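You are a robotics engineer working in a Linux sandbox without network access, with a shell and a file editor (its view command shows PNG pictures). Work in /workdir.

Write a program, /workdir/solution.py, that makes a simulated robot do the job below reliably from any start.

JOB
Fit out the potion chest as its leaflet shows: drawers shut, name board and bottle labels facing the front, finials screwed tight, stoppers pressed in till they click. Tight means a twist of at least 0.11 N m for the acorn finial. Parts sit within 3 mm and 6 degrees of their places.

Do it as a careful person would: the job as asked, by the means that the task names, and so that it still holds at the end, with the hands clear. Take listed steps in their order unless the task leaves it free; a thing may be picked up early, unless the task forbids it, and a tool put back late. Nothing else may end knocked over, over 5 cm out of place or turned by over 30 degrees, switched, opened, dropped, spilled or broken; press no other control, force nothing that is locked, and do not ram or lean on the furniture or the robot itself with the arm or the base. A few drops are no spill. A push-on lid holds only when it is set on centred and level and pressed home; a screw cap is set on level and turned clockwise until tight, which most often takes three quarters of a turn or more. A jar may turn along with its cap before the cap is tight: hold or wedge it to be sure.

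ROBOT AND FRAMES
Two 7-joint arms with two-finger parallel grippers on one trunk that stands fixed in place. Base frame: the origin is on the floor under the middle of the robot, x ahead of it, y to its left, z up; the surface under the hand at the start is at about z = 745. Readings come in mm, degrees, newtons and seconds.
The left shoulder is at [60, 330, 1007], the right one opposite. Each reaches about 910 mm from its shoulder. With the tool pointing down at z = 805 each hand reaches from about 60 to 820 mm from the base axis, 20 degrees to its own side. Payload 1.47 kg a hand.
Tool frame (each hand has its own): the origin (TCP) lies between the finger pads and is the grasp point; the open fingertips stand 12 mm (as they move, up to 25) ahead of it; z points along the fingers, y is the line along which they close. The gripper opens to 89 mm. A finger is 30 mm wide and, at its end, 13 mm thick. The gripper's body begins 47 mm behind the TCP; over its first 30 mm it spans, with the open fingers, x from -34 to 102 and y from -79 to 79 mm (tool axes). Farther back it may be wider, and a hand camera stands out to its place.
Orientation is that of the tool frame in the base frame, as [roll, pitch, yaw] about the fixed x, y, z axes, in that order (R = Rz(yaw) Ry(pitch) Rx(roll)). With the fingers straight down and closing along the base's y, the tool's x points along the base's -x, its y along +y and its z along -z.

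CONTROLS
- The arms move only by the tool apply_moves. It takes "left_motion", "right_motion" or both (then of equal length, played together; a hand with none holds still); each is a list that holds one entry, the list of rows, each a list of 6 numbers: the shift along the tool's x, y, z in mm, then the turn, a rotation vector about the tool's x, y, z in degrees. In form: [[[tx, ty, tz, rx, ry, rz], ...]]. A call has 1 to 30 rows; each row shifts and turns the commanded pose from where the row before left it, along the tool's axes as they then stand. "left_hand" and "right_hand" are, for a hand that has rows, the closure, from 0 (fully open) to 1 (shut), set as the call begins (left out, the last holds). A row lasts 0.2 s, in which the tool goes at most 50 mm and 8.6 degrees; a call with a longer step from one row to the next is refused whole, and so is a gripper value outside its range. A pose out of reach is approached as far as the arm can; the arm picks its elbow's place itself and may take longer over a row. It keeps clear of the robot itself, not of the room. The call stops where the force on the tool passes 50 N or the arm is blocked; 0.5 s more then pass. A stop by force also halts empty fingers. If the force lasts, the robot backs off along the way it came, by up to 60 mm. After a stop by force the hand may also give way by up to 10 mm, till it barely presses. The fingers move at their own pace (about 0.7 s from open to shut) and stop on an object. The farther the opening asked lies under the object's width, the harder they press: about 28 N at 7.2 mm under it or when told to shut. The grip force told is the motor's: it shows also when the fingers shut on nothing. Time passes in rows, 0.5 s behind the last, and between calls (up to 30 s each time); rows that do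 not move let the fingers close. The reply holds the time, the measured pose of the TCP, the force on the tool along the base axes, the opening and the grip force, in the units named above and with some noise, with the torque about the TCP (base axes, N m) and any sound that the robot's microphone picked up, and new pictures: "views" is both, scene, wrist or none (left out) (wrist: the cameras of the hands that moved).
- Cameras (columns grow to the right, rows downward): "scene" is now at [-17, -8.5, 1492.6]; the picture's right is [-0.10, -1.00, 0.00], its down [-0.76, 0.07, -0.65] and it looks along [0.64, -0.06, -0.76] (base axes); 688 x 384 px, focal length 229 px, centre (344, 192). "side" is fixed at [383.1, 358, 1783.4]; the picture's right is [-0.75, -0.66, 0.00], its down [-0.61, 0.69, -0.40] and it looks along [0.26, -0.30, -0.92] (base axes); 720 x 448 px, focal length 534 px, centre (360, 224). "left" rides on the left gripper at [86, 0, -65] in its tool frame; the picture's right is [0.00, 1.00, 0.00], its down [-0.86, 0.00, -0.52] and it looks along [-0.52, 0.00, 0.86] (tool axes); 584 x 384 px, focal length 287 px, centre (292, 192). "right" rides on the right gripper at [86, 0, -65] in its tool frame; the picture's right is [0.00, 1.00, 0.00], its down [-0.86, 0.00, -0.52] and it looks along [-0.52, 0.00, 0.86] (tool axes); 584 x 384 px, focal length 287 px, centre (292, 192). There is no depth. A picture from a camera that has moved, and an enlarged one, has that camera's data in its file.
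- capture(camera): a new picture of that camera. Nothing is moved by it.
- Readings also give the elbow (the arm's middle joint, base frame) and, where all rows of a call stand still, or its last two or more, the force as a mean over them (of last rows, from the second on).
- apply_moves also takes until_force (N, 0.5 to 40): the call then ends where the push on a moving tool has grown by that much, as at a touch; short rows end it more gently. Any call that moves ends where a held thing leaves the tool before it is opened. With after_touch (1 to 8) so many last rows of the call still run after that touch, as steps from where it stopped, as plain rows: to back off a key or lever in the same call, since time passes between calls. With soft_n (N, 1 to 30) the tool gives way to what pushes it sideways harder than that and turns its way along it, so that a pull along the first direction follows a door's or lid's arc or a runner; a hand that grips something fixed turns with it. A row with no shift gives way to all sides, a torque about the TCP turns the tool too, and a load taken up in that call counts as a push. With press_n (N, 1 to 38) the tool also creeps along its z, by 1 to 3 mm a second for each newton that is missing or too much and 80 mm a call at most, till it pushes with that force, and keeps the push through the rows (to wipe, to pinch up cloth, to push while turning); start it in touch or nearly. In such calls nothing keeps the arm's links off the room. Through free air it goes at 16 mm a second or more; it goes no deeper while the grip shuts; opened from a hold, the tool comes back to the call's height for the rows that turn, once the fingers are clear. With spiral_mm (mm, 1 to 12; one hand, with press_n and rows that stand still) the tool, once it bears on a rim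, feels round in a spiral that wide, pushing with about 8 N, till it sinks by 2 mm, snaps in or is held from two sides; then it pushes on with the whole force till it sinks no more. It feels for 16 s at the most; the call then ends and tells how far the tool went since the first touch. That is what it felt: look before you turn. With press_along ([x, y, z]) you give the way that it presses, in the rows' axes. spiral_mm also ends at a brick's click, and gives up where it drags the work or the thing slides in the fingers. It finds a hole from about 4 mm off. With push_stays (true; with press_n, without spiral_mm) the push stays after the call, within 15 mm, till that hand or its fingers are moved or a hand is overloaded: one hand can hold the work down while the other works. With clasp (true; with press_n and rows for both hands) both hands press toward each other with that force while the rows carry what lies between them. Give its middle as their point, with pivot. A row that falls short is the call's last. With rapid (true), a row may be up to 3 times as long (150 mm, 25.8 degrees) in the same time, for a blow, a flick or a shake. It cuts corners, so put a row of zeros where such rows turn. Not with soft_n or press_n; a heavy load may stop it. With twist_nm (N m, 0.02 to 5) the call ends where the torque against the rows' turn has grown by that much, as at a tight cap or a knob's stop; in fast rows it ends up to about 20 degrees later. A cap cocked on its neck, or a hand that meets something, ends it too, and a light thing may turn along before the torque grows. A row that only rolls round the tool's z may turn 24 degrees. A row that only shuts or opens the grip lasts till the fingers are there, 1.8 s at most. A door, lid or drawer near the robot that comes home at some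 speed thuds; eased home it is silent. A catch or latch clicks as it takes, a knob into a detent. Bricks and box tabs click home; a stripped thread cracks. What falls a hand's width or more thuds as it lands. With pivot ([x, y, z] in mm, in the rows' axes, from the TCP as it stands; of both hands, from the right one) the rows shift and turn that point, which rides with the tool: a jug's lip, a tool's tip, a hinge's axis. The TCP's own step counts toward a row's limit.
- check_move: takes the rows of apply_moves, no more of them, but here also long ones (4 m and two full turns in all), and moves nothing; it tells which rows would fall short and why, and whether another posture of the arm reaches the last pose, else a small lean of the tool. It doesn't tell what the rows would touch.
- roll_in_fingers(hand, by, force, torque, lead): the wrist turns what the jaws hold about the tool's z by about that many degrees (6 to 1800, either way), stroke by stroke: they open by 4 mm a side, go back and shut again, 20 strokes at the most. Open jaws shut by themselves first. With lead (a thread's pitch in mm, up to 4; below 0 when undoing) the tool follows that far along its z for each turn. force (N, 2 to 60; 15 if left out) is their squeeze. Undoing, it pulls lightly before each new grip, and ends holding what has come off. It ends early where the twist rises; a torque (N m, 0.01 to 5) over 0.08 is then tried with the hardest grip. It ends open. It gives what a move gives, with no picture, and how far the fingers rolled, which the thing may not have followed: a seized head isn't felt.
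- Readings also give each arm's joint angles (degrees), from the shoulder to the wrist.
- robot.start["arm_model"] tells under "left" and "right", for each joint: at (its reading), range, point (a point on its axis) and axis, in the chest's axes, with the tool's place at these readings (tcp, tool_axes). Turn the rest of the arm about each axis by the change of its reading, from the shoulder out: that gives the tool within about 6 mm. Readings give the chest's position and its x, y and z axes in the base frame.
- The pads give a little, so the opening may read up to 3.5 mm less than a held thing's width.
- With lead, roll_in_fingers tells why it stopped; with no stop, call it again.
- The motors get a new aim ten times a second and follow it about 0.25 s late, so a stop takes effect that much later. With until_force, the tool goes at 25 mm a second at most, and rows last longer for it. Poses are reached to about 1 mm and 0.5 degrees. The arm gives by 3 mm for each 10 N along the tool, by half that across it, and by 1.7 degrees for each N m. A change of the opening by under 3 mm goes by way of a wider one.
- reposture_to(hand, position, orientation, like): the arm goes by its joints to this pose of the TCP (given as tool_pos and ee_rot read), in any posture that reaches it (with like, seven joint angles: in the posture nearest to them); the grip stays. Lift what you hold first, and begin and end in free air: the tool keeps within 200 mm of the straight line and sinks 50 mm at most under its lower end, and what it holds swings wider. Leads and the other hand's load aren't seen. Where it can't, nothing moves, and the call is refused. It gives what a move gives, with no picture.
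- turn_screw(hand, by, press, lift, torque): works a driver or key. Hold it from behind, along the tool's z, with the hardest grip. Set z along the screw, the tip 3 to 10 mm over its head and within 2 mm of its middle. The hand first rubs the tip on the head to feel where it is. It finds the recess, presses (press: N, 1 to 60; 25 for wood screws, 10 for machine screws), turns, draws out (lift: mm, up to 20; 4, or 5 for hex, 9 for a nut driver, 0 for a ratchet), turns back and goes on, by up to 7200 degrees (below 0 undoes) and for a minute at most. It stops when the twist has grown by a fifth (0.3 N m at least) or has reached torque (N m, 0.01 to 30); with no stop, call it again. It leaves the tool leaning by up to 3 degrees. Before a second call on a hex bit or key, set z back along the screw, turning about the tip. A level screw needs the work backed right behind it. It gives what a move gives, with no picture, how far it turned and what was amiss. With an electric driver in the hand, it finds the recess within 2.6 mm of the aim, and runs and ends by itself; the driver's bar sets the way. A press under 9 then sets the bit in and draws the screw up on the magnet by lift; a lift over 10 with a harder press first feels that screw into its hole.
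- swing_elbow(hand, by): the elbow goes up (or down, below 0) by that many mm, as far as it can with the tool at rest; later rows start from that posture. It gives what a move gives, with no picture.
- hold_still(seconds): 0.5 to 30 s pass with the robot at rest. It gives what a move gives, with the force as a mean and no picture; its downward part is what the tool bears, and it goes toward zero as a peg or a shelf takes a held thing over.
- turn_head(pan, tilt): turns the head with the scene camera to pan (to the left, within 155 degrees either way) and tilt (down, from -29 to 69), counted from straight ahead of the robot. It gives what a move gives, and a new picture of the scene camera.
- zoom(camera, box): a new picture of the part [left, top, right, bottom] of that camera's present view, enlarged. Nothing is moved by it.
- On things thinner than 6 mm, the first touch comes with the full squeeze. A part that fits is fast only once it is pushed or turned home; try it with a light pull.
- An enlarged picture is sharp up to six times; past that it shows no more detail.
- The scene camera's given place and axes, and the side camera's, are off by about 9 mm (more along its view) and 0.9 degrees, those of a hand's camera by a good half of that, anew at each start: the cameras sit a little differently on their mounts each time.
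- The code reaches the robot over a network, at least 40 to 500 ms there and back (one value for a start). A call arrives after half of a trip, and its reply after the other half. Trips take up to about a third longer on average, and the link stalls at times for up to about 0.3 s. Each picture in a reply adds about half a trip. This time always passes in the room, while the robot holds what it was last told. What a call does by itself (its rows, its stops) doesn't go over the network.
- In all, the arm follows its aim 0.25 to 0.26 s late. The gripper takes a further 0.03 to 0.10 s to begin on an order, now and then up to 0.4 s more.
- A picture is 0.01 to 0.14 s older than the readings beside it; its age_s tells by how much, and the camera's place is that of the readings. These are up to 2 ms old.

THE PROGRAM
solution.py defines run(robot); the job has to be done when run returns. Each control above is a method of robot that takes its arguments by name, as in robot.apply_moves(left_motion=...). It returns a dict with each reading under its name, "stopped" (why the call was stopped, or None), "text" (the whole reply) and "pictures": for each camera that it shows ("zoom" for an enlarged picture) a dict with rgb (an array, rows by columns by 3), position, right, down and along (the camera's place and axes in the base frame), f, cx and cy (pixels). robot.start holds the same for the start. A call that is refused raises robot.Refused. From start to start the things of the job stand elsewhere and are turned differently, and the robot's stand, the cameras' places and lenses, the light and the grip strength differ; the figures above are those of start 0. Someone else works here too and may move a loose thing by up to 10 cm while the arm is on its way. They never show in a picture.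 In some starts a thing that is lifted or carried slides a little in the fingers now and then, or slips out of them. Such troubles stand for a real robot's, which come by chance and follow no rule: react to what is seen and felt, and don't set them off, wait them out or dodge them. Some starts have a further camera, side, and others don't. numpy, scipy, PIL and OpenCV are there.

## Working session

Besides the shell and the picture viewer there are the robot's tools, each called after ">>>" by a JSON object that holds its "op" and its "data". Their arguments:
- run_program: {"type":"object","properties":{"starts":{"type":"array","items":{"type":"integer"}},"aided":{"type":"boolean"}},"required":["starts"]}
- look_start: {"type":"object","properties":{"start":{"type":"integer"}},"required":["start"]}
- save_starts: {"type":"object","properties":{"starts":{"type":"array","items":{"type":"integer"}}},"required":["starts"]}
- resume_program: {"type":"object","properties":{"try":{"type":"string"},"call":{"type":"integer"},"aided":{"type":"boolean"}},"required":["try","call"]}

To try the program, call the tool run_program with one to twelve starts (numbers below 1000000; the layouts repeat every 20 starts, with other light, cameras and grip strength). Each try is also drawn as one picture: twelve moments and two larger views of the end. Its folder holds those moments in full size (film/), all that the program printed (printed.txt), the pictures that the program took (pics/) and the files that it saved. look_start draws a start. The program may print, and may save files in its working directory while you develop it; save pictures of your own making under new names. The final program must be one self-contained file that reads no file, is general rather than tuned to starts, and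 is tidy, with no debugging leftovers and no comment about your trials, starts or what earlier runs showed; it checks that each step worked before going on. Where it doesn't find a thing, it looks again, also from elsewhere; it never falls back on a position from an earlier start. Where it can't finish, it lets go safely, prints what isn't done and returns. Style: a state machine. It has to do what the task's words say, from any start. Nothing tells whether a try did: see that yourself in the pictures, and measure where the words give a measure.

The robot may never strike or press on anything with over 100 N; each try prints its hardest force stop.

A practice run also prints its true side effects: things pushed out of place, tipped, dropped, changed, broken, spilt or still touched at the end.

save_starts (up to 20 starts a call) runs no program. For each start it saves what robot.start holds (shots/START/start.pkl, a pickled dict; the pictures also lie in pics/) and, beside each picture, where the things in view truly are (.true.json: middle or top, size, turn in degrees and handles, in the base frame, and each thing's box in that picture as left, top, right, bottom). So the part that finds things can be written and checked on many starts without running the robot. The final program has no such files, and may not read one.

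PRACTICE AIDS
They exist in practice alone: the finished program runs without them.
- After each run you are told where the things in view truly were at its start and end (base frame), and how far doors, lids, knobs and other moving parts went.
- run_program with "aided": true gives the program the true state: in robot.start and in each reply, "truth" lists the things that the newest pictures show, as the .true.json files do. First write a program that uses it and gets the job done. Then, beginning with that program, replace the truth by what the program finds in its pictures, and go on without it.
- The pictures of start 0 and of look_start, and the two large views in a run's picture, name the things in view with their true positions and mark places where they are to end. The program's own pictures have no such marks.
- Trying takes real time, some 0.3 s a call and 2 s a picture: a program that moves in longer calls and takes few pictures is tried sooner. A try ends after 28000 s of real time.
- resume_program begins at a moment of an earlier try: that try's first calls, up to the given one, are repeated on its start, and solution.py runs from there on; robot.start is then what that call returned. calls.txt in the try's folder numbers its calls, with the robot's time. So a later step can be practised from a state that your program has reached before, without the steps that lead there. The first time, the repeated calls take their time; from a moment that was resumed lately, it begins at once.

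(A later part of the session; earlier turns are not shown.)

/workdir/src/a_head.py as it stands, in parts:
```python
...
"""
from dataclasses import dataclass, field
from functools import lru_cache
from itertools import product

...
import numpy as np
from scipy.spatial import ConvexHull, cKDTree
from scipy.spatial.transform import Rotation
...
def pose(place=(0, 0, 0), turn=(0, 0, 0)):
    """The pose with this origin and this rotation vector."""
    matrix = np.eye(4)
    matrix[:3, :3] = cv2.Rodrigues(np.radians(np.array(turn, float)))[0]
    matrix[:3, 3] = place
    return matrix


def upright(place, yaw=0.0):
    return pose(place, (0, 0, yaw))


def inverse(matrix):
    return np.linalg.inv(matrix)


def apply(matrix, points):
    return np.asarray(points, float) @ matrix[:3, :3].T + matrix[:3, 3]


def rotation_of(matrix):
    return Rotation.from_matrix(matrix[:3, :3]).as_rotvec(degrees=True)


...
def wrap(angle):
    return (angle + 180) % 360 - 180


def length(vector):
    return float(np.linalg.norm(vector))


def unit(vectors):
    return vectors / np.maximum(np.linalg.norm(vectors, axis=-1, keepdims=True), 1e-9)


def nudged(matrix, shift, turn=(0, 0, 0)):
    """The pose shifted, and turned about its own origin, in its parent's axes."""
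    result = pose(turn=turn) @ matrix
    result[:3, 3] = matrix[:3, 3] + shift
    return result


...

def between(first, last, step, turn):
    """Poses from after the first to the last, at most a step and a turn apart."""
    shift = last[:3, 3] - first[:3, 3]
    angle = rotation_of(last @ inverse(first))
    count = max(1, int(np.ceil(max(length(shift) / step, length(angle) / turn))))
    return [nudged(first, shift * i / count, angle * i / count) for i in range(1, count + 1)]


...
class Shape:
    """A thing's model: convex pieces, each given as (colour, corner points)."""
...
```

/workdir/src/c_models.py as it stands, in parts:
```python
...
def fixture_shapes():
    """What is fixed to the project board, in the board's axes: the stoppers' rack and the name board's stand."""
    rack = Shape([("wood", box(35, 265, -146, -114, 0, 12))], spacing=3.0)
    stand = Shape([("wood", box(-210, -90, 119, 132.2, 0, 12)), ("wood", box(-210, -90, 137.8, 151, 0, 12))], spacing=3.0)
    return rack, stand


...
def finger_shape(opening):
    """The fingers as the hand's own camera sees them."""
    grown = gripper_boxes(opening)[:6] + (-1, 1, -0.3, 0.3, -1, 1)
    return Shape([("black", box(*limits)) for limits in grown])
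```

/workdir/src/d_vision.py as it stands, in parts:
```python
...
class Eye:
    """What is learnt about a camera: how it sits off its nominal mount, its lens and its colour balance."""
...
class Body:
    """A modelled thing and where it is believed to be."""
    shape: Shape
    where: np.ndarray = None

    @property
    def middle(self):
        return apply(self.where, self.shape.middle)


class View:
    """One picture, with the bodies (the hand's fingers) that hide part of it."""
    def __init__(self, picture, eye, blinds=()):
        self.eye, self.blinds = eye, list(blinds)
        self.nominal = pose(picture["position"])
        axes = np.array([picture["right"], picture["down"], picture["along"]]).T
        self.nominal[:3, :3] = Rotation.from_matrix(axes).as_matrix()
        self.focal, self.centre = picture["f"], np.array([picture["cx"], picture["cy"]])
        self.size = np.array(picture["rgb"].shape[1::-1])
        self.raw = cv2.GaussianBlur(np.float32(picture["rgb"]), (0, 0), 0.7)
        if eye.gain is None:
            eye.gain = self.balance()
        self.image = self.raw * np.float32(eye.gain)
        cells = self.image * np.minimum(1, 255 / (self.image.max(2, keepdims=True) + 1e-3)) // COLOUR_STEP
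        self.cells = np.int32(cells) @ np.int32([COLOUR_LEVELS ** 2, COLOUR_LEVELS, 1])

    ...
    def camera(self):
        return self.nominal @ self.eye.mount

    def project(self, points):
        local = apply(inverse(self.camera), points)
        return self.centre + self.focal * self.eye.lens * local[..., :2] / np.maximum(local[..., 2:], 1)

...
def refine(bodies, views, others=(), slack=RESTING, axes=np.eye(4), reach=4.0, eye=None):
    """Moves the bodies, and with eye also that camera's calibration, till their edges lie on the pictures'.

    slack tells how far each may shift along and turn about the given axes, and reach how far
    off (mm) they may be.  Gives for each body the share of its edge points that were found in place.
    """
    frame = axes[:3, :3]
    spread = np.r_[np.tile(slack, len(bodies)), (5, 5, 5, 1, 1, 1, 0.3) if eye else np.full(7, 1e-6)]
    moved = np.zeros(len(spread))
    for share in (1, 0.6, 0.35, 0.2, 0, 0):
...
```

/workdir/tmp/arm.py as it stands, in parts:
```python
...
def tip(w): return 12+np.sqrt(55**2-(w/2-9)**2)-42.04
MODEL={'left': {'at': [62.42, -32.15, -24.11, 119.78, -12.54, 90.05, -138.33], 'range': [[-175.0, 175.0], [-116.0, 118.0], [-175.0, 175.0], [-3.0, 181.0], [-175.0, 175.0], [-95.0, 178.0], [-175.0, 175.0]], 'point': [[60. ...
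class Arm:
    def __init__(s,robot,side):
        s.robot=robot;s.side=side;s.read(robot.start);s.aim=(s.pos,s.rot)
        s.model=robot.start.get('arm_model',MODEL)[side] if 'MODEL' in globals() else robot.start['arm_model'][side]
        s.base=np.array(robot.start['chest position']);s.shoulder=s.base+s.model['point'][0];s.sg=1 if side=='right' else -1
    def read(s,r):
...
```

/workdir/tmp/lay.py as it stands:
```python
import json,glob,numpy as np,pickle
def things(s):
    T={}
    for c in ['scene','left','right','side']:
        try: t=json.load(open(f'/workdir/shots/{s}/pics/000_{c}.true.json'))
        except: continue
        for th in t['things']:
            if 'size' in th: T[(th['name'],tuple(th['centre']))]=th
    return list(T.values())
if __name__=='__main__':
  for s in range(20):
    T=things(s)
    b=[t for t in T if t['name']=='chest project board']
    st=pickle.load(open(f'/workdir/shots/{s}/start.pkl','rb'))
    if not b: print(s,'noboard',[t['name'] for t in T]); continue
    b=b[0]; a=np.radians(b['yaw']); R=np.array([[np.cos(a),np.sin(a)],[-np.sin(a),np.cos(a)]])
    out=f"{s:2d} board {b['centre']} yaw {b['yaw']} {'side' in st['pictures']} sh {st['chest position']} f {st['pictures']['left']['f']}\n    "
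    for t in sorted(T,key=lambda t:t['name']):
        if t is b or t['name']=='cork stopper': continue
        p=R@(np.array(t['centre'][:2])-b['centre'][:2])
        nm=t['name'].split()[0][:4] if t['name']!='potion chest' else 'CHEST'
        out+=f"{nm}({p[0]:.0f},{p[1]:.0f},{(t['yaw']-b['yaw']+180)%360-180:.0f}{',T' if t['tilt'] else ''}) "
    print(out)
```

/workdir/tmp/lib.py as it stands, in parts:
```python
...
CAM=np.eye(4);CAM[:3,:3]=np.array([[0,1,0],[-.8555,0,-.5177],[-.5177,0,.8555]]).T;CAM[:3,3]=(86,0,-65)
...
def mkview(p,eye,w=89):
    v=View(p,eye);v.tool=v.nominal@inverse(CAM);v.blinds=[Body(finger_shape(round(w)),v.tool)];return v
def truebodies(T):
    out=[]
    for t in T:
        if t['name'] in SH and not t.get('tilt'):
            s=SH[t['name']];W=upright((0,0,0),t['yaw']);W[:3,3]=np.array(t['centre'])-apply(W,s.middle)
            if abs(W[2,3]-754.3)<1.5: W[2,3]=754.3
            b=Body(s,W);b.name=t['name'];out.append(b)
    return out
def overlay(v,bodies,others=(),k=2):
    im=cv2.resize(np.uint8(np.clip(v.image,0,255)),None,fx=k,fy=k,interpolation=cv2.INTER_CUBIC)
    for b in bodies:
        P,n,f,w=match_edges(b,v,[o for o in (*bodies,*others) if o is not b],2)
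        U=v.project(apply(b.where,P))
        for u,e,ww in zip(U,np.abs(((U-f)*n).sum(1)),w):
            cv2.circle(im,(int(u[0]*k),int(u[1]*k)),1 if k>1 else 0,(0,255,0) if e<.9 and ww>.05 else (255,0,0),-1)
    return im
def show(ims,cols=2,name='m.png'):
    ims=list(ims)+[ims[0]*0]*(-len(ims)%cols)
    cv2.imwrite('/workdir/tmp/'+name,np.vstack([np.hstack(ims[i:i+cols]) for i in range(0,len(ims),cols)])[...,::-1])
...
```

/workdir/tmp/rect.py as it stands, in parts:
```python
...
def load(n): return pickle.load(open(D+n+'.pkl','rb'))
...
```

```bash
cd /workdir; python - <<'E'
s=open('src/a_head.py').read()
s=s.replace("""    return Rotation.from_matrix(matrix[:3, :3]).as_rotvec(degrees=True)
""","""    return np.degrees(cv2.Rodrigues(np.array(matrix[:3, :3]))[0].ravel())
""")
s=s.replace("from dataclasses import dataclass, field\n","from dataclasses import dataclass, field\nfrom enum import Enum, auto\n")
s=s.replace("from functools import lru_cache","from functools import cached_property, lru_cache").replace("    @property\n    @lru_cache(maxsize=None)\n","    @cached_property\n")
s=s.replace("ConvexHull, cKDTree","ConvexHull")
s=s.replace('''def inverse(matrix):''','''def framed(place, axes):
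    """The pose with this origin and these x, y and z axes."""
    matrix = pose(place)
    matrix[:3, :3] = Rotation.from_matrix(np.transpose(axes)).as_matrix()
    return matrix


def inverse(matrix):''')
s=s.replace('''def between(first''','''def difference(first, last):
    """The shift and the turn, in the parent's axes, that take one pose to another."""
    return last[:3, 3] - first[:3, 3], rotation_of(last @ inverse(first))


def between(first''').replace('''    shift = last[:3, 3] - first[:3, 3]
    angle = rotation_of(last @ inverse(first))
''','''    shift, angle = difference(first, last)
''')
open('src/a_head.py','w').write(s)
s=open('src/d_vision.py').read()
s=s.replace('''        self.nominal = pose(picture["position"])
        axes = np.array([picture["right"], picture["down"], picture["along"]]).T
        self.nominal[:3, :3] = Rotation.from_matrix(axes).as_matrix()
''','''        self.nominal = framed(picture["position"], [picture["right"], picture["down"], picture["along"]])
''')
open('src/d_vision.py','w').write(s)
E
cat > src/e_hand.py <<'E'


# ---------------------------------------------------------------------- arms

FULL_OPENING = 88.9
WRIST_LIMIT = 166
SWINGS = (0, 35, -35, 65, -65)


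class Trouble(Exception):
    """A step did not go as planned."""


def pointing_down(place, yaw, lean=0.0):
    """A tool pose with the camera towards yaw; a lean tips the gripper's body towards the camera's side."""
    return upright(place, yaw) @ pose(turn=(0, lean, 0)) @ pose(turn=(180, 0, 0))


class Hand:
    """One arm with its gripper and camera, and the part that it holds."""

    def __init__(self, robot, side):
        self.robot, self.side, self.sign = robot, side, 1 if side == "right" else -1
        self.eye, self.load, self.hold, self.held_width = Eye(), None, None, 0.0
        self.read(robot.start)
        self.aim = self.tool
        self.camera = inverse(self.tool) @ self.view(robot.start).nominal

        model = robot.start["arm_model"][side]
        trunk = framed(robot.start["chest position"], robot.start["chest axes"])
        self.rest, self.rest_joints = trunk @ framed(model["tcp"], model["tool_axes"]), np.array(model["at"])
        self.limits = np.array(model["range"]).T
        self.points, self.axes = apply(trunk, model["point"]), unit(model["axis"] @ trunk[:3, :3].T)
        self.shoulder = self.points[0]
        self.twists = np.zeros((7, 4, 4))
        self.twists[:, :3, :3] = np.cross(np.eye(3), self.axes[:, None])
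        self.twists[:, :3, 3] = np.cross(self.points, self.axes)

    def chain(self, joints):
        """The tool's pose at these joint angles, and a point on and the direction of each joint's axis."""
        angles = np.radians(joints - self.rest_joints)[:, None, None]
        links = np.eye(4) + np.sin(angles) * self.twists + (1 - np.cos(angles)) * self.twists @ self.twists
        for index in range(1, 7):
            links[index] = links[index - 1] @ links[index]
        points, axes = (np.einsum("nij,nj->ni", links[:, :3, :3], rows) for rows in (self.points, self.axes))
        return links[6] @ self.rest, points + links[:, :3, 3], axes

    def bearing(self, point):
        return np.degrees(np.arctan2(point[1] - self.shoulder[1], point[0] - self.shoulder[0]))

    def solve(self, tool, swing):
        """The joint angles that reach a pose with the third joint at swing, or None."""
        joints = np.array([self.sign * self.bearing(tool[:3, 3]) - swing / 2, 15, swing, 100, 0, 65, 0])
        joints[6] = self.sign * rotation_of(inverse(self.chain(joints)[0]) @ tool)[2]
        free = [0, 1, 3, 4, 5, 6]
        for _ in range(18):
            now, points, axes = self.chain(joints)
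            error = np.concatenate(difference(now, tool))
            if np.abs(error).max() < 0.2:
                joints[6] = wrap(joints[6])
                return joints
            slopes = np.c_[np.radians(np.cross(axes, now[:3, 3] - points)), axes][free]
            step = np.linalg.solve(slopes @ slopes.T + 0.002 * np.eye(6), slopes @ error)
            joints[free] += step * min(1, 20 / np.abs(step).max())
        return None

    def stretch(self, tool):
        """About how far from the shoulder the wrist is when the tool has this pose."""
        flange = apply(tool, (0, 0, -247)) - self.shoulder
        along = flange @ tool[:3, 2]
        return np.hypot(along, length(flange - along * tool[:3, 2]) - 76)

    def posture(self, tool, stretch=638):
        """Easy joint angles for a pose, with the elbow high and swung outwards no more than needed, or None."""
        if self.stretch(tool) > stretch:
            return None
        for swing in SWINGS:
            joints = self.solve(tool, swing)
            if joints is None or abs(joints[6]) > WRIST_LIMIT or swing * joints[1] < 0:
                continue
            within = ((joints > self.limits[0] + 5) & (joints < self.limits[1] - 5)).all()
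            if within and self.chain(joints)[1][3, 2] > self.shoulder[2] + 40:
                return joints
        return None

    def read(self, reply):
        side = self.side
        self.reply, self.stopped = reply, reply.get("stopped") or ""
        turn = Rotation.from_euler("xyz", reply[f"{side}_ee_rot"], degrees=True)
        self.tool = pose(reply[f"{side}_tool_pos"], turn.as_rotvec(degrees=True))
        self.joints, self.opening = np.array(reply[f"{side}_joint angles"]), reply[f"{side}_grip_width"]
        self.force = np.array(reply[f"{side}_wrist_force"])
        if self.load:
            self.load.where = self.tool @ self.hold
            if self.opening < 0.6 * self.held_width or "held" in self.stopped:
                self.load.seen = False
                name, self.load = self.load.name, None
                raise Trouble(f"the {name} slipped out of the fingers")

    def view(self, reply):
        return View(reply["pictures"][self.side], self.eye, [Body(finger_shape(round(self.opening)), self.tool)])

    def look(self):
        return self.view(self.robot.capture(camera=self.side))

    def reposture(self, tool, joints):
        angles = Rotation.from_matrix(tool[:3, :3]).as_euler("xyz", degrees=True)
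        reply = self.robot.reposture_to(hand=self.side, position=tool[:3, 3].tolist(), orientation=angles.tolist(),
                                        like=joints.tolist())
        self.aim = tool
        self.read(reply)
        if length(self.tool[:3, 3] - tool[:3, 3]) > 8:
            self.aim = self.tool
            raise Trouble(f"the {self.side} arm was stopped on its way")

    def move(self, goal, step=20.0, turn=4.0, opening=None, wait=0, **options):
        """Moves the tool straight to the goal; gives False where it was stopped short."""
        poses = [self.aim] + between(self.aim, goal, step, turn)
        steps = [inverse(first) @ last for first, last in zip(poses, poses[1:])]
        rows = [[*change[:3, 3].tolist(), *rotation_of(change).tolist()] for change in steps] + [[0] * 6] * wait
        if opening is not None:
            options[f"{self.side}_hand"] = float(np.clip(1 - opening / FULL_OPENING, 0, 1))
        for first in range(0, len(rows), 30):
            reply = self.robot.apply_moves(**{f"{self.side}_motion": [rows[first:first + 30]]}, **options)
            self.aim = goal
            self.read(reply)
            if self.stopped:
                self.aim = self.tool
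                return False
        return True

    def shift(self, offset, **options):
        return self.move(nudged(self.aim, offset), **options)

    def settle(self, goal, tolerance=0.35):
        """Brings the tool to the goal more exactly than one move does, by correcting what its readings show."""
        self.move(goal, step=10)
        for attempt in range(14):
            shift, turn = difference(self.tool, goal)
            if np.abs(shift).max() < tolerance + 0.02 * attempt:
                return
            self.move(nudged(self.aim, 0.6 * shift, 0.3 * turn))
        if length(shift) > 3:
            raise Trouble(f"the {self.side} hand does not get to its place")

    def open(self, opening):
        self.load = None
        self.move(self.aim, opening=opening, wait=2)

    def shut(self):
        self.move(self.aim, opening=0, wait=3)

    def take(self, body):
        self.load, self.hold, self.held_width = body, inverse(self.tool) @ body.where, self.opening
E
python - <<'E'
import sys;sys.path.insert(0,'/workdir/tmp')
from lib import *
class R: start=pickle.load(open('/workdir/shots/0/start.pkl','rb'))
for side in('left','right'):
    h=Hand(R,side);print(h.chain(h.joints)[0]-h.tool,h.camera)
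    t=time.time();n=0
    for x in range(300,760,40):
        row=''
        for y in range(-400,400,40):
            T=pointing_down((x,y,807),180);q=h.posture(T);n+=1
            row+='   .' if q is None else f'{q[2]:4.0f}'
        print(x,row)
    print((time.time()-t)/n)
T=pointing_down((700,-330,900),90,20);q=h.posture(T);print(q,h.stretch(T),length(h.chain(q)[1][5]-h.shoulder))
E
```

```text
[[ 0.   -0.   -0.   -0.12]
 [-0.   -0.   -0.   -0.14]
 [ 0.   -0.    0.   -0.19]
 [ 0.    0.    0.    0.  ]] [[  0.    -0.86  -0.52  87.  ]
 [  1.     0.    -0.     1.  ]
 [  0.    -0.52   0.86 -64.6 ]
 [  0.     0.     0.     1.  ]]
300    .   .   0   0   0   0   0   0   0   0   0   0   0   0   0   0   0 -35 -35 -65
340    .   .   0   0   0   0   0   0   0   0   0   0   0   0   0   0   0 -35 -35 -65
380    .   .   .   0   0   0   0   0   0   0   0   0   0   0   0   0   0 -35 -65 -65
420    .   .   .   0   0   0   0   0   0   0   0   0   0   0   0   0   0 -65   .   .
460    .   .   .   .   0   0   0   0   0   0   0   0   0   0   0   0  35  65   .   .
500    .   .   .   .   .   0   0   0   0   0   0   0   0   0   0   0  35  35  65  65
540    .   .   .   .   .   .   0   0   0   0   0   0   0   0   0   0  35  35  65  65
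580    .   .   .   .   .   .   .   0   0   0   0   0   0   0   0   0  35  35  35  65
620    .   .   .   .   .   .   .   .   0   0   0   0   0   0   0  35  35  35  35  65
660    .   .   .   .   .   .   .   .   .   0   0   0   0   0   0  35  35  35  35  35
700    .   .   .   .   .   .   .   .   .   .   .   0   0   0   0  35  35  35  35  65
740    .   .   .   .   .   .   .   .   .   .   .   .   .   0   0  35  35  35  35  65
0.0016561667124430338
[[ 0.   -0.    0.   -0.08]
 [-0.   -0.   -0.   -0.24]
 [-0.   -0.    0.    0.14]
 [ 0.    0.    0.    0.  ]] [[  0.    -0.86  -0.52  86.5 ]
 [  1.     0.    -0.    -0.1 ]
 [  0.    -0.52   0.86 -65.4 ]
 [  0.     0.     0.     1.  ]]
300    0 -65 -35 -35   0   0   0   0   0   0   0   0   0   0   0   0   0   0   0   .
340    0 -65 -35 -35   0   0   0   0   0   0   0   0   0   0   0   0   0   0   0   .
380    . -65 -65 -35   0   0   0   0   0   0   0   0   0   0   0   0   0   0   .   .
420    .   .   . -65   0   0   0   0   0   0   0   0   0   0   0   0   0   0   .   .
460    .   .   .  65  35   0   0   0   0   0   0   0   0   0   0   0   0   .   .   .
500   65  65  65  35  35   0   0   0   0   0   0   0   0   0   0   0   .   .   .   .
540   65  65  65  35  35   0   0   0   0   0   0   0   0   0   0   .   .   .   .   .
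580   65  65  35  35  35   0   0   0   0   0   0   0   0   0   .   .   .   .   .   .
620   65  65  35  35  35  35   0   0   0   0   0   0   0   .   .   .   .   .   .   .
660   65  35  35  35  35  35   0   0   0   0   0   0   .   .   .   .   .   .   .   .
700   65  65  35  35  35  35   0   0   0   0   .   .   .   .   .   .   .   .   .   .
740   65  65  35  35  35  35   0   0   .   .   .   .   .   .   .   .   .   .   .   .
0.001946247617403666
[  6.67  38.91   0.    74.3  -21.12  70.5  -75.52] 583.6604747973772 585.1080574649345
```

```bash
cd /workdir; python - <<'E'
import sys;sys.path.insert(0,'/workdir/tmp')
from lib import *
for f in sorted(glob.glob('runs/008_start8/*.pkl'))+sorted(glob.glob('runs/009_start8/*.pkl'))[::3]:
    p=pickle.load(open(f,'rb'));T=pose(p['pos']);T[:3,:3]=p['rot'];C=inverse(T)@framed(p['position'],[p['right'],p['down'],p['along']])
    print(f[-7:],C[:3,3],rotation_of(inverse(CAM)@C))
for s in range(0,40,3):
    class R: start=pickle.load(open(f'/workdir/shots/{s}/start.pkl','rb'))
    print(s,[Hand(R,k).camera[:3,3] for k in('left','right')])
E
```

```text
/d0.pkl [ 85.99  -0.12 -66.05] [0.16 0.   0.01]
/d1.pkl [ 86.19  -0.18 -65.75] [0.17 0.03 0.08]
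/d2.pkl [ 86.1   -0.38 -65.6 ] [0.08 0.03 0.1 ]
/d3.pkl [ 86.2   -0.28 -65.5 ] [0.09 0.01 0.09]
/d4.pkl [ 86.21  -0.16 -65.55] [0.08 0.01 0.09]
/d5.pkl [ 86.1   -0.46 -65.6 ] [0.15 0.02 0.09]
/d6.pkl [ 86.4   -0.46 -65.6 ] [0.12 0.02 0.08]
/n0.pkl [ 84.99  -0.35 -64.75] [ 0.07 -0.08  0.01]
/n1.pkl [ 84.79   0.   -64.25] [ 0.11 -0.11  0.06]
/n2.pkl [ 84.49  -0.16 -65.05] [ 0.12 -0.06  0.01]
/n3.pkl [ 84.59  -0.15 -64.75] [ 0.1  -0.12 -0.01]
/n4.pkl [ 84.49  -0.45 -64.35] [ 0.08 -0.05  0.01]
/b0.pkl [ 86.08  -0.07 -65.6 ] [-0.05 -0.04  0.09]
/b3.pkl [ 86.49  -0.05 -65.65] [ 0.1  -0.01  0.06]
/c1.pkl [ 86.29  -0.25 -65.75] [0.13 0.03 0.1 ]
/c3.pkl [ 86.19  -0.25 -65.65] [0.12 0.03 0.11]
/f0.pkl [ 86.04  -0.07 -65.9 ] [ 0.17 -0.03 -0.02]
/f3.pkl [ 86.12  -0.34 -65.5 ] [0.09 0.01 0.1 ]
f51.pkl [ 86.62   0.09 -65.6 ] [-0.1   0.03  0.01]
0 [array([ 87. ,   1. , -64.6]), array([ 86.5,  -0.1, -65.4])]
3 [array([ 85.8 ,  -1.55, -64.5 ]), array([ 86.2,  -0.3, -65.8])]
6 [array([ 87.4,  -1. , -64.6]), array([ 86.6,  -0.2, -65.9])]
9 [array([ 87.1,  -0.5, -64.6]), array([ 86.4,  -0.1, -65.1])]
12 [array([ 87.3,  -1.1, -64.7]), array([ 86.4,   0.2, -65.7])]
15 [array([ 85.7,  -1.2, -64.4]), array([ 86.1,  -0.1, -65.9])]
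18 [array([ 88. ,  -0.1, -64.5]), array([ 86.5,   0.1, -65.5])]
21 [array([ 84.6,  -0.8, -58.9]), array([ 86.3 ,  -0.14, -65.4 ])]
24 [array([ 87.6,  -0.3, -64.6]), array([ 86.6 ,   0.15, -65.3 ])]
27 [array([ 85.8,   1. , -64.6]), array([ 86.2,  -0.2, -65.7])]
30 [array([ 87.59,   1.35, -64.55]), array([ 86.7,  -0.2, -65.7])]
33 [array([ 86.4 ,   1.35, -64.6 ]), array([ 86.5 ,   0.15, -65.3 ])]
36 [array([ 85. ,   0.7, -64.4]), array([ 86. ,   0.2, -65.8])]
39 [array([ 85.7,  -1. , -64.6]), array([ 86.1,  -0.1, -65.1])]
```

```bash
cd /workdir; python - <<'E'
import sys;sys.path.insert(0,'/workdir/tmp')
from lib import *
for s in list(range(0,6))+list(range(20,26)):
    class R: start=pickle.load(open(f'/workdir/shots/{s}/start.pkl','rb'))
    for k in('left','right'):
        h=Hand(R,k);print(s,k,h.tool[:3,3],R.start[k+'_ee_rot'],h.camera[:3,3],rotation_of(inverse(CAM)@h.camera),(h.chain(h.joints)[0]-h.tool)[:3,3],R.start['pictures'][k].get('age_s'))
print(R.start['text'][:1500])
E
```

```text
0 left [ 349.5  176.6 1109.8] [-180.0, 0.0, -180.0] [ 87.    1.  -64.6] [ 0.   -0.04 -0.03] [-0.12 -0.14 -0.19] 0.081
0 right [ 371.6 -123.4 1108.1] [180.0, 0.0, 180.0] [ 86.5  -0.1 -65.4] [ 0.01 -0.01 -0.03] [-0.08 -0.24  0.14] 0.075
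1 left [ 389.9   36.5 1089.6] [180.0, 0.0, -179.9] [ 86.4   -1.45 -64.4 ] [ 0.14 -0.11  0.04] [-0.5  -0.56  0.14] 0.042
1 right [ 413.2 -431.7 1063. ] [180.0, 0.0, -179.9] [ 86.6   -0.05 -65.7 ] [ 0.15 -0.1   0.02] [-0.35 -0.05  0.28] 0.026
2 left [ 387.6   55.8 1087.3] [-180.0, 0.0, -179.9] [ 87.3    0.55 -64.8 ] [0.07 0.08 0.  ] [ 0.7  -0.08  0.2 ] 0.027
2 right [ 412.4 -209.8 1056. ] [180.0, 0.0, -180.0] [ 86.4   0.  -65.4] [ 0.05  0.09 -0.08] [-0.03 -0.58 -0.63] 0.025
3 left [ 495.5    5.3 1071.4] [-180.0, 0.0, -179.9] [ 85.8   -1.55 -64.5 ] [ 0.04 -0.02  0.02] [0.73 0.07 0.69] 0.043
3 right [ 366.1 -283.2 1121.8] [-180.0, 0.0, -180.0] [ 86.2  -0.3 -65.8] [ 0.05  0.03 -0.03] [-0.12  0.01  0.07] 0.027
4 left [ 368.   133.6 1126.1] [180.0, 0.0, -180.0] [ 85.1   0.2 -64.8] [ 0.02 -0.    0.07] [ 0.02 -0.35  0.13] 0.108
4 right [ 344.  -187.  1107.7] [180.0, 0.0, -180.0] [ 86.    0.2 -65.7] [ 0.04 -0.03  0.06] [ 0.03 -0.18  0.13] 0.126
5 left [ 382.9   82.2 1074.4] [-180.0, 0.0, -180.0] [ 86.    0.9 -64.6] [ 0.05  0.04 -0.01] [-0.11  0.2  -0.1 ] 0.108
5 right [ 348.3 -179.1 1131.3] [-180.0, 0.0, 180.0] [ 86.3   0.3 -65.3] [ 0.03  0.02 -0.02] [-0.08  0.5  -0.02] 0.096
20 left [ 417.1  200.8 1072.6] [180.0, 0.0, -180.0] [ 87.   -0.7 -64.5] [ 0.07  0.03 -0.02] [0.05 0.08 0.1 ] 0.032
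20 right [ 412.2 -210.3 1087.3] [180.0, 0.0, 180.0] [ 86.3  -0.  -65.3] [ 0.04  0.01 -0.02] [ 0.15 -0.1   0.02] 0.045
21 left [ 462.    30.7 1011.6] [-180.0, 0.0, -180.0] [ 84.6  -0.8 -58.9] [ 0.04 -0.01 -0.06] [-0.19 -0.06 -0.22] 0.03
21 right [ 367.1 -281.4 1102.5] [179.9, 0.0, -179.9] [ 86.3   -0.14 -65.4 ] [ 0.01 -0.06 -0.02] [ 0.09 -0.57 -0.19] 0.019
22 left [ 484.3   71.9 1142.6] [-180.0, 0.0, 180.0] [ 87.2  -0.2 -64.5] [0.06 0.03 0.02] [-0.21  0.07 -0.15] 0.106
22 right [ 337.8 -198.7 1124.3] [-180.0, 0.0, -180.0] [ 86.7   0.1 -65.6] [0.07 0.02 0.01] [-0.18  0.19  0.19] 0.075
23 left [ 455.5   82.8 1047.5] [180.0, 0.0, -180.0] [ 87.5  -1.5 -64.5] [ 0.1  -0.06 -0.03] [-0.23  0.27  0.09] 0.046
23 right [ 431.2 -314.8 1035.9] [-180.0, 0.0, 180.0] [ 86.3  -0.7 -65.8] [ 0.09 -0.06 -0.04] [ 0.22 -0.31  0.38] 0.027
24 left [ 452.8   96.6 1053.7] [180.0, 0.0, -180.0] [ 87.6  -0.3 -64.6] [-0.03 -0.07 -0.09] [-0.05  0.15  0.71] 0.052
24 right [ 401.4 -230.7 1089.6] [180.0, 0.0, -179.9] [ 86.6    0.15 -65.3 ] [-0.05 -0.1  -0.02] [-0.62  0.15 -0.13] 0.029
25 left [ 431.4  167.5 1033.5] [180.0, 0.0, 180.0] [ 85.3   0.5 -64.7] [0.07 0.03 0.02] [-0.03  0.05  0.06] 0.048
25 right [ 349.2 -177.5 1107.4] [-180.0, 0.0, 180.0] [ 86.2   0.2 -65.5] [0.05 0.01 0.02] [ 0.16  0.26 -0.03] 0.047
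time: 0.0
left_tool_pos: [431.4, 167.5, 1033.5]
left_ee_rot: [180.0, 0.0, 180.0]
left_wrist_force: [0.5, -0.7, 0.6]
left_wrist_torque: [0.02, 0.0, -0.03]
left_grip_width: 88.9
left_finger_force: 0.1
left_joint angles: [39.6, -14.7, -14.2, 120.8, -3.7, 73.5, -153.1]
left_elbow: [46.3, 356.5, 1303.5]
right_tool_pos: [349.2, -177.5, 1107.4]
right_ee_rot: [-180.0, 0.0, 180.0]
right_wrist_force: [0.6, -0.2, 0.1]
right_wrist_torque: [0.01, 0.0, 0.01]
right_grip_width: 88.9
right_finger_force: 0.0
right_joint angles: [63.0, -32.5, -24.6, 120.3, -12.9, 89.8, -138.0]
right_elbow: [28.2, -442.0, 1280.2]
chest position: [0.1, 0.1, 1007.1]
chest axes: [[1.0, 0.0, 0.0], [0.0, 1.0, 0.0], [0.0, 0.0, 1.0]]
head pan, tilt: [-1.7, 53.2]
```

```bash
cd /workdir; python - <<'E'
import sys;sys.path.insert(0,'/workdir/tmp')
from lib import *
from lay import things
# rack / stand / board overlay on the multi-view run
fs=sorted(glob.glob('runs/006_start3/*.pkl'));print(fs)
T=things(3);bd=[t for t in T if t['name']=='chest project board'][0];print(bd)
W=upright((*bd['centre'][:2],754.3),bd['yaw'])
rack,stand=fixture_shapes()
board=Shape([("board",box(-310,310,-170,170,-9,0))],spacing=6)
ims=[];eye=Eye(pose((.58,1.6,.5),(-.5,.635,-.26)))
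for f in fs:
    p=pickle.load(open(f,'rb'))
    if 'f' not in p or p['f']>400: continue
    v=mkview(p,eye)
    ims.append(overlay(v,[Body(s,W) for s in(rack,stand,board)],truebodies(T),k=1))
print(len(ims));show(ims[:9],3)
E
```

```text
['runs/006_start3/ch0.pkl', 'runs/006_start3/ch0a.pkl', 'runs/006_start3/ch0b.pkl', 'runs/006_start3/ch0c.pkl', 'runs/006_start3/ch0d.pkl', 'runs/006_start3/ch1.pkl', 'runs/006_start3/ch10.pkl', 'runs/006_start3/ch10a.pkl', 'runs/006_start3/ch10b.pkl', 'runs/006_start3/ch10c.pkl', 'runs/006_start3/ch10d.pkl', 'runs/006_start3/ch1a.pkl', 'runs/006_start3/ch1b.pkl', 'runs/006_start3/ch1c.pkl', 'runs/006_start3/ch1d.pkl', 'runs/006_start3/ch2.pkl', 'runs/006_start3/ch2a.pkl', 'runs/006_start3/ch2b.pkl', 'runs/006_start3/ch2c.pkl', 'runs/006_start3/ch2d.pkl', 'runs/006_start3/ch3.pkl', 'runs/006_start3/ch3a.pkl', 'runs/006_start3/ch3b.pkl', 'runs/006_start3/ch3c.pkl', 'runs/006_start3/ch3d.pkl', 'runs/006_start3/ch4.pkl', 'runs/006_start3/ch4a.pkl', 'runs/006_start3/ch4b.pkl', 'runs/006_start3/ch4c.pkl', 'runs/006_start3/ch4d.pkl', 'runs/006_start3/ch5.pkl', 'runs/006_start3/ch5a.pkl', 'runs/006_start3/ch5b.pkl', 'runs/006_start3/ch5c.pkl', 'runs/006_start3/ch5d.pkl', 'runs/006_start3/ch6.pkl', 'runs/006_start3/ch6a.pkl', 'runs/006_start3/ch6b.pkl', 'runs/006_start3/ch6c.pkl', 'runs/006_start3/ch6d.pkl', 'runs/006_start3/ch7.pkl', 'runs/006_start3/ch7a.pkl', 'runs/006_start3/ch7b.pkl', 'runs/006_start3/ch7c.pkl', 'runs/006_start3/ch7d.pkl', 'runs/006_start3/ch8.pkl', 'runs/006_start3/ch8a.pkl', 'runs/006_start3/ch8b.pkl', 'runs/006_start3/ch8c.pkl', 'runs/006_start3/ch8d.pkl', 'runs/006_start3/ch9.pkl', 'runs/006_start3/ch9a.pkl', 'runs/006_start3/ch9b.pkl', 'runs/006_start3/ch9c.pkl', 'runs/006_start3/ch9d.pkl', 'runs/006_start3/fing0.pkl',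 'runs/006_start3/fing1.pkl', 'runs/006_start3/fing2.pkl', 'runs/006_start3/fing3.pkl', 'runs/006_start3/fing4.pkl', 'runs/006_start3/fing5.pkl', 'runs/006_start3/pt0.pkl', 'runs/006_start3/pt0_aco.pkl', 'runs/006_start3/pt0_nam.pkl', 'runs/006_start3/pt0_ora.pkl', 'runs/006_start3/pt0_pin.pkl', 'runs/006_start3/pt0_pur.pkl', 'runs/006_start3/pt0_red.pkl', 'runs/006_start3/pt0_tea.pkl', 'runs/006_start3/pt1.pkl', 'runs/006_start3/pt1_aco.pkl', 'runs/006_start3/pt1_nam.pkl', 'runs/006_start3/pt1_ora.pkl', 'runs/006_start3/pt1_pin.pkl', 'runs/006_start3/pt1_pur.pkl', 'runs/006_start3/pt1_red.pkl', 'runs/006_start3/pt1_tea.pkl', 'runs/006_start3/pt2.pkl', 'runs/006_start3/pt2_aco.pkl', 'runs/006_start3/pt2_nam.pkl', 'runs/006_start3/pt2_ora.pkl', 'runs/006_start3/pt2_pin.pkl', 'runs/006_start3/pt2_pur.pkl', 'runs/006_start3/pt2_red.pkl', 'runs/006_start3/pt2_tea.pkl', 'runs/006_start3/pt3.pkl', 'runs/006_start3/pt3_aco.pkl', 'runs/006_start3/pt3_nam.pkl', 'runs/006_start3/pt3_ora.pkl', 'runs/006_start3/pt3_pin.pkl', 'runs/006_start3/pt3_pur.pkl', 'runs/006_start3/pt3_red.pkl', 'runs/006_start3/pt3_tea.pkl', 'runs/006_start3/pt4.pkl', 'runs/006_start3/pt4_aco.pkl', 'runs/006_start3/pt4_nam.pkl', 'runs/006_start3/pt4_ora.pkl', 'runs/006_start3/pt4_pin.pkl', 'runs/006_start3/pt4_pur.pkl', 'runs/006_start3/pt4_red.pkl', 'runs/006_start3/pt4_tea.pkl', 'runs/006_start3/pt5.pkl', 'runs/006_start3/pt5_aco.pkl', 'runs/006_start3/pt5_nam.pkl', 'runs/006_start3/pt5_ora.pkl', 'runs/006_start3/pt5_pin.pkl', 'runs/006_start3/pt5_pur.pkl', 'runs/006_start3/pt5_red.pkl', 'runs/006_start3/pt5_tea.pkl', 'runs/006_start3/pt6.pkl', 'runs/006_start3/pt6_aco.pkl', 'runs/006_start3/pt6_nam.pkl', 'runs/006_start3/pt6_ora.pkl', 'runs/006_start3/pt6_pin.pkl', 'runs/006_start3/pt6_pur.pkl', 'runs/006_start3/pt6_red.pkl',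 'runs/006_start3/pt6_tea.pkl', 'runs/006_start3/pt7.pkl', 'runs/006_start3/pt7_aco.pkl', 'runs/006_start3/pt7_nam.pkl', 'runs/006_start3/pt7_ora.pkl', 'runs/006_start3/pt7_pin.pkl', 'runs/006_start3/pt7_pur.pkl', 'runs/006_start3/pt7_red.pkl', 'runs/006_start3/pt7_tea.pkl', 'runs/006_start3/truth.pkl']
{'name': 'chest project board', 'centre': [467.0, -144.0, 755.0], 'size': [620.0, 340.0, 21.0], 'yaw': -88.0, 'tilt': 0, 'foot_top_z': [745.0, 766.0], 'box': [228, 145, 505, 301]}
25
```

View /workdir/tmp/m.png

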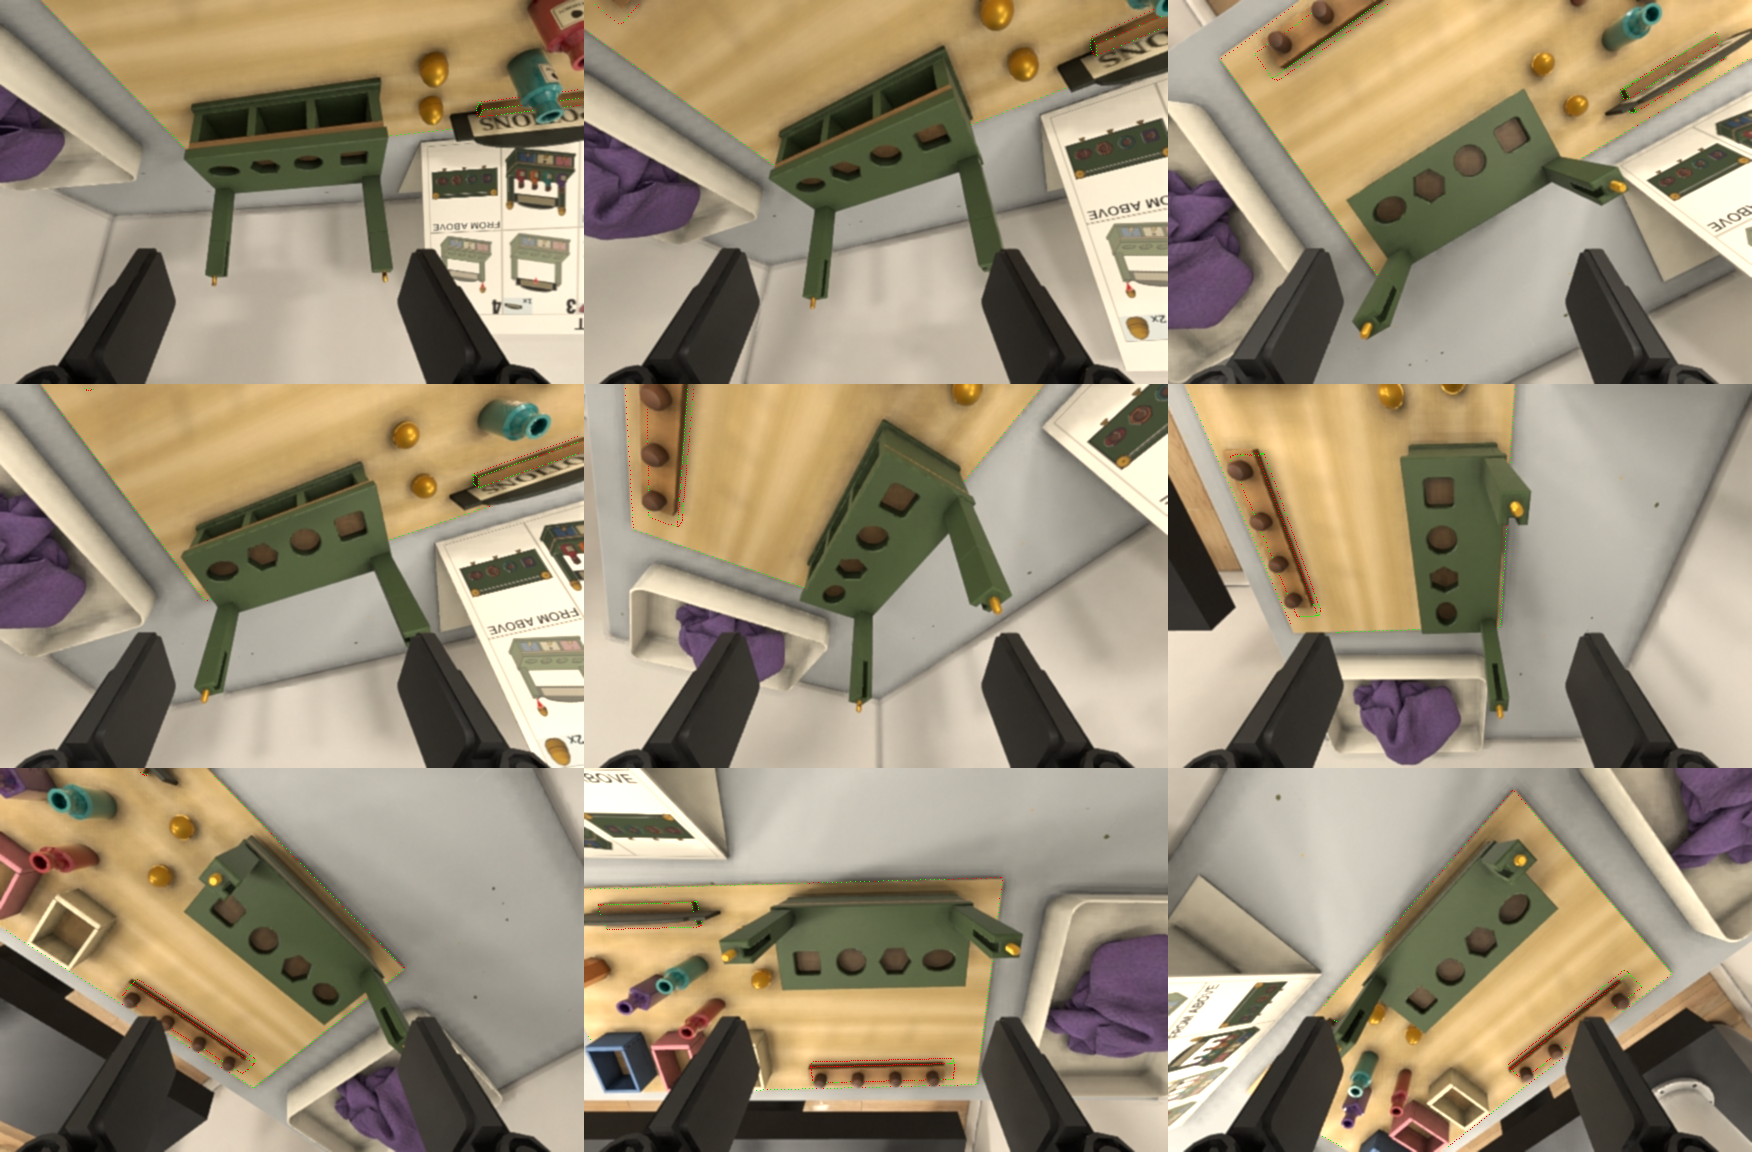

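```bash
cd /workdir; python - <<'E'
import sys;sys.path.insert(0,'/workdir/tmp')
from lib import *
from lay import things
T=things(3);bd=[t for t in T if t['name']=='chest project board'][0]
W=upright((*bd['centre'][:2],754.3),bd['yaw']);eye=Eye(pose((.58,1.6,.5),(-.5,.635,-.26)))
ims=[]
for n,(u0,v0) in(('ch3',(10,-170)),('ch5',(10,-170)),('pt0',(-290,95)),('pt3',(-290,95))):
    v=mkview(pickle.load(open(f'runs/006_start3/{n}.pkl','rb')),eye)
    U,V=np.meshgrid(u0+np.arange(1120)/4,v0+80-np.arange(320)/4)
    px=v.project(apply(W,np.stack([U,V,U*0+12],-1)));im=np.uint8(cv2.remap(v.image,np.float32(px-.5),None,cv2.INTER_CUBIC).clip(0,255))
    for k in range(0,280,10): cv2.line(im,(k*4,0),(k*4,8),(0,0,255));k%20 or cv2.putText(im,str(u0+k),(k*4,20),0,.4,(0,0,255))
    for k in range(0,80,10): cv2.line(im,(0,k*4),(1120,k*4),(0,0,255)) if k in(20,60) else 0;cv2.putText(im,str(v0+80-k),(0,k*4+5),0,.4,(0,0,255))
    ims.append(im)
show(ims,1)
E
```

```text
(no output)
```

View /workdir/tmp/m.png

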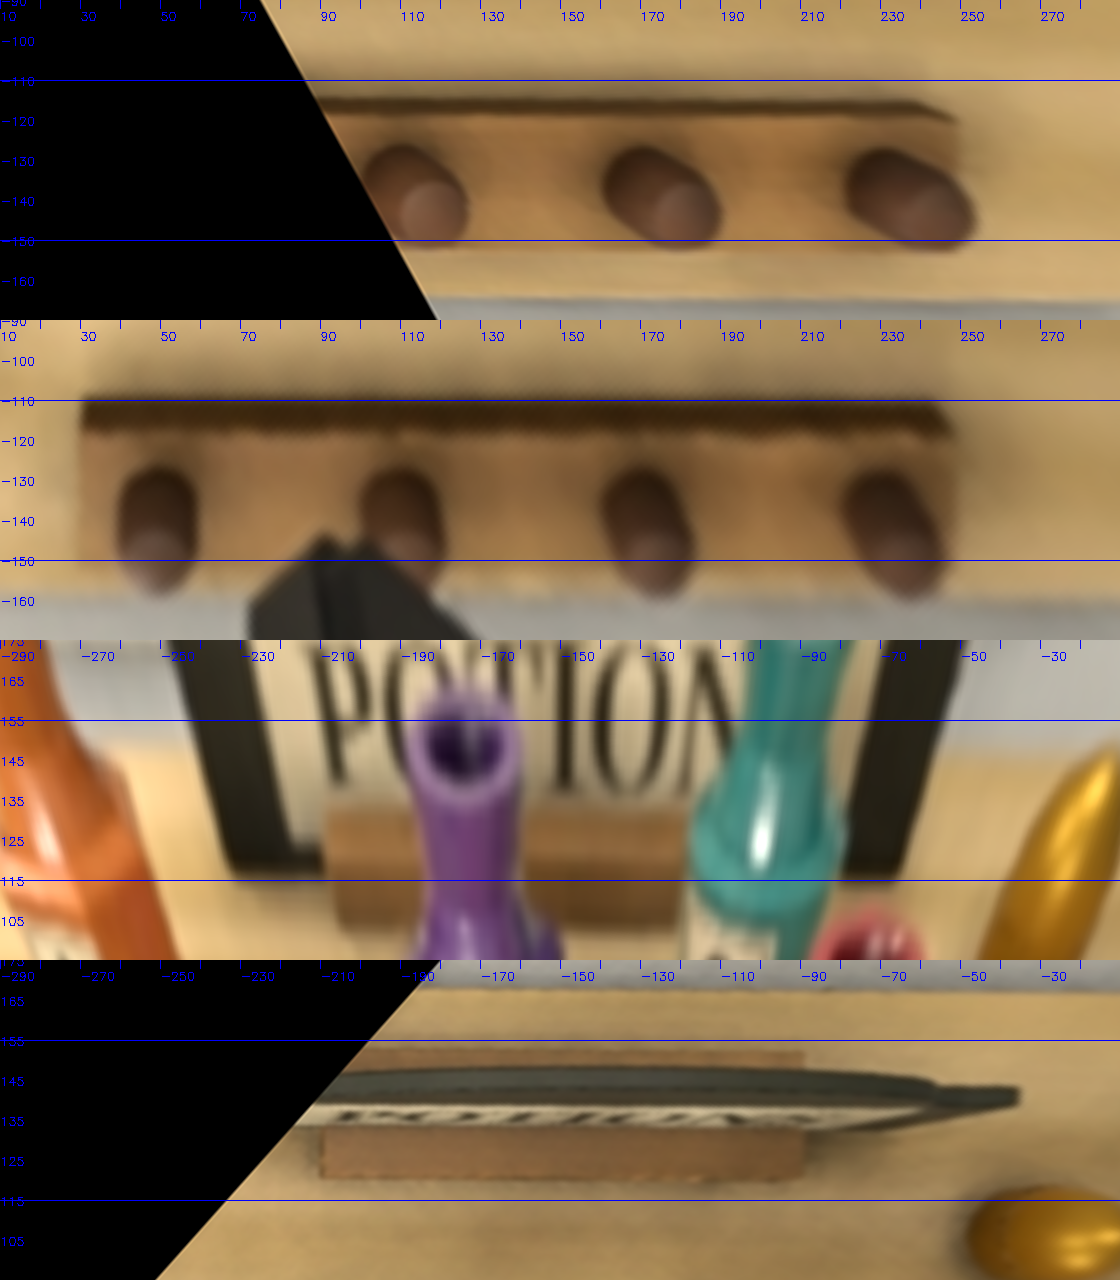

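```bash
cd /workdir; python - <<'E'
import sys;sys.path.insert(0,'/workdir/tmp')
from lib import *
from lay import things
for s in range(40):
    T=things(s);bd=[t for t in T if t['name']=='chest project board']
    if not bd: continue
    W=upright(bd[0]['centre'],bd[0]['yaw'])
    print(s,sorted([np.round(apply(inverse(W),t['centre'])[:2]).tolist() for t in T if t['name']=='cork stopper']),bd[0]['foot_top_z'],[ (np.round(apply(inverse(W),t['centre'])[:2]).tolist(),t['yaw']-bd[0]['yaw']) for t in T if 'leaflet' in t['name']])
E
```

```text
0 [[50.0, -136.0], [110.0, -136.0], [170.0, -136.0], [229.0, -136.0]] [745.0, 766.0] []
2 [[50.0, -135.0], [110.0, -135.0], [170.0, -135.0], [230.0, -135.0]] [745.0, 766.0] []
3 [[49.0, -135.0], [109.0, -135.0], [169.0, -136.0], [229.0, -136.0]] [745.0, 766.0] []
4 [[49.0, -136.0], [109.0, -136.0], [169.0, -137.0], [229.0, -137.0]] [745.0, 766.0] []
5 [[50.0, -135.0], [110.0, -135.0], [170.0, -135.0], [230.0, -135.0]] [745.0, 766.0] []
6 [[50.0, -135.0], [110.0, -135.0], [170.0, -135.0], [230.0, -135.0]] [745.0, 766.0] []
7 [[50.0, -135.0], [110.0, -135.0], [170.0, -135.0], [230.0, -135.0]] [745.0, 766.0] []
8 [[50.0, -135.0], [110.0, -135.0], [170.0, -135.0], [230.0, -135.0]] [745.0, 766.0] []
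9 [[49.0, -135.0], [109.0, -136.0], [169.0, -136.0], [229.0, -137.0]] [745.0, 766.0] []
10 [[52.0, -135.0], [112.0, -134.0], [172.0, -134.0], [232.0, -133.0]] [745.0, 766.0] []
12 [[51.0, -135.0], [111.0, -135.0], [171.0, -135.0], [231.0, -134.0]] [745.0, 766.0] []
13 [[49.0, -136.0], [109.0, -136.0], [169.0, -137.0], [229.0, -137.0]] [745.0, 766.0] []
15 [[50.0, -135.0], [110.0, -135.0], [170.0, -135.0], [230.0, -135.0]] [745.0, 766.0] []
16 [[51.0, -135.0], [111.0, -134.0], [171.0, -134.0], [231.0, -134.0]] [745.0, 766.0] []
17 [[50.0, -135.0], [110.0, -135.0], [170.0, -136.0], [230.0, -136.0]] [745.0, 766.0] []
18 [[51.0, -135.0], [111.0, -134.0], [171.0, -134.0], [231.0, -134.0]] [745.0, 766.0] []
20 [[50.0, -136.0], [110.0, -136.0], [170.0, -136.0], [229.0, -136.0]] [745.0, 766.0] []
21 [[49.0, -136.0], [109.0, -136.0], [169.0, -136.0], [229.0, -137.0]] [745.0, 766.0] []
23 [[49.0, -135.0], [109.0, -135.0], [169.0, -136.0], [229.0, -136.0]] [745.0, 766.0] []
24 [[49.0, -136.0], [109.0, -136.0], [169.0, -136.0], [229.0, -137.0]] [745.0, 766.0] []
26 [[50.0, -135.0], [110.0, -135.0], [170.0, -135.0], [230.0, -135.0]] [745.0, 766.0] []
27 [[50.0, -135.0], [110.0, -135.0], [170.0, -135.0], [230.0, -135.0]] [745.0, 766.0] []
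28 [[50.0, -135.0], [110.0, -135.0], [170.0, -135.0], [230.0, -135.0]] [745.0, 766.0] []
29 [[49.0, -135.0], [109.0, -136.0], [169.0, -136.0], [229.0, -137.0]] [745.0, 766.0] []
30 [[52.0, -135.0], [112.0, -134.0], [172.0, -134.0], [232.0, -133.0]] [745.0, 766.0] []
31 [[52.0, -135.0], [112.0, -134.0], [172.0, -134.0], [232.0, -133.0]] [745.0, 766.0] []
32 [[51.0, -135.0], [111.0, -135.0], [171.0, -135.0], [231.0, -134.0]] [745.0, 766.0] []
33 [[49.0, -136.0], [109.0, -136.0], [169.0, -137.0], [229.0, -137.0]] [745.0, 766.0] []
34 [[50.0, -135.0], [110.0, -135.0], [170.0, -135.0], [230.0, -135.0]] [745.0, 766.0] []
35 [[50.0, -135.0], [110.0, -135.0], [170.0, -135.0], [230.0, -135.0]] [745.0, 766.0] []
36 [[51.0, -135.0], [111.0, -134.0], [171.0, -134.0], [231.0, -134.0]] [745.0, 766.0] []
37 [[50.0, -135.0], [110.0, -135.0], [170.0, -136.0], [230.0, -136.0]] [745.0, 766.0] []
38 [[50.0, -135.0], [110.0, -134.0], [170.0, -134.0], [230.0, -134.0]] [745.0, 766.0] []
39 [[51.0, -135.0], [111.0, -135.0], [171.0, -134.0], [231.0, -134.0]] [745.0, 766.0] []
```

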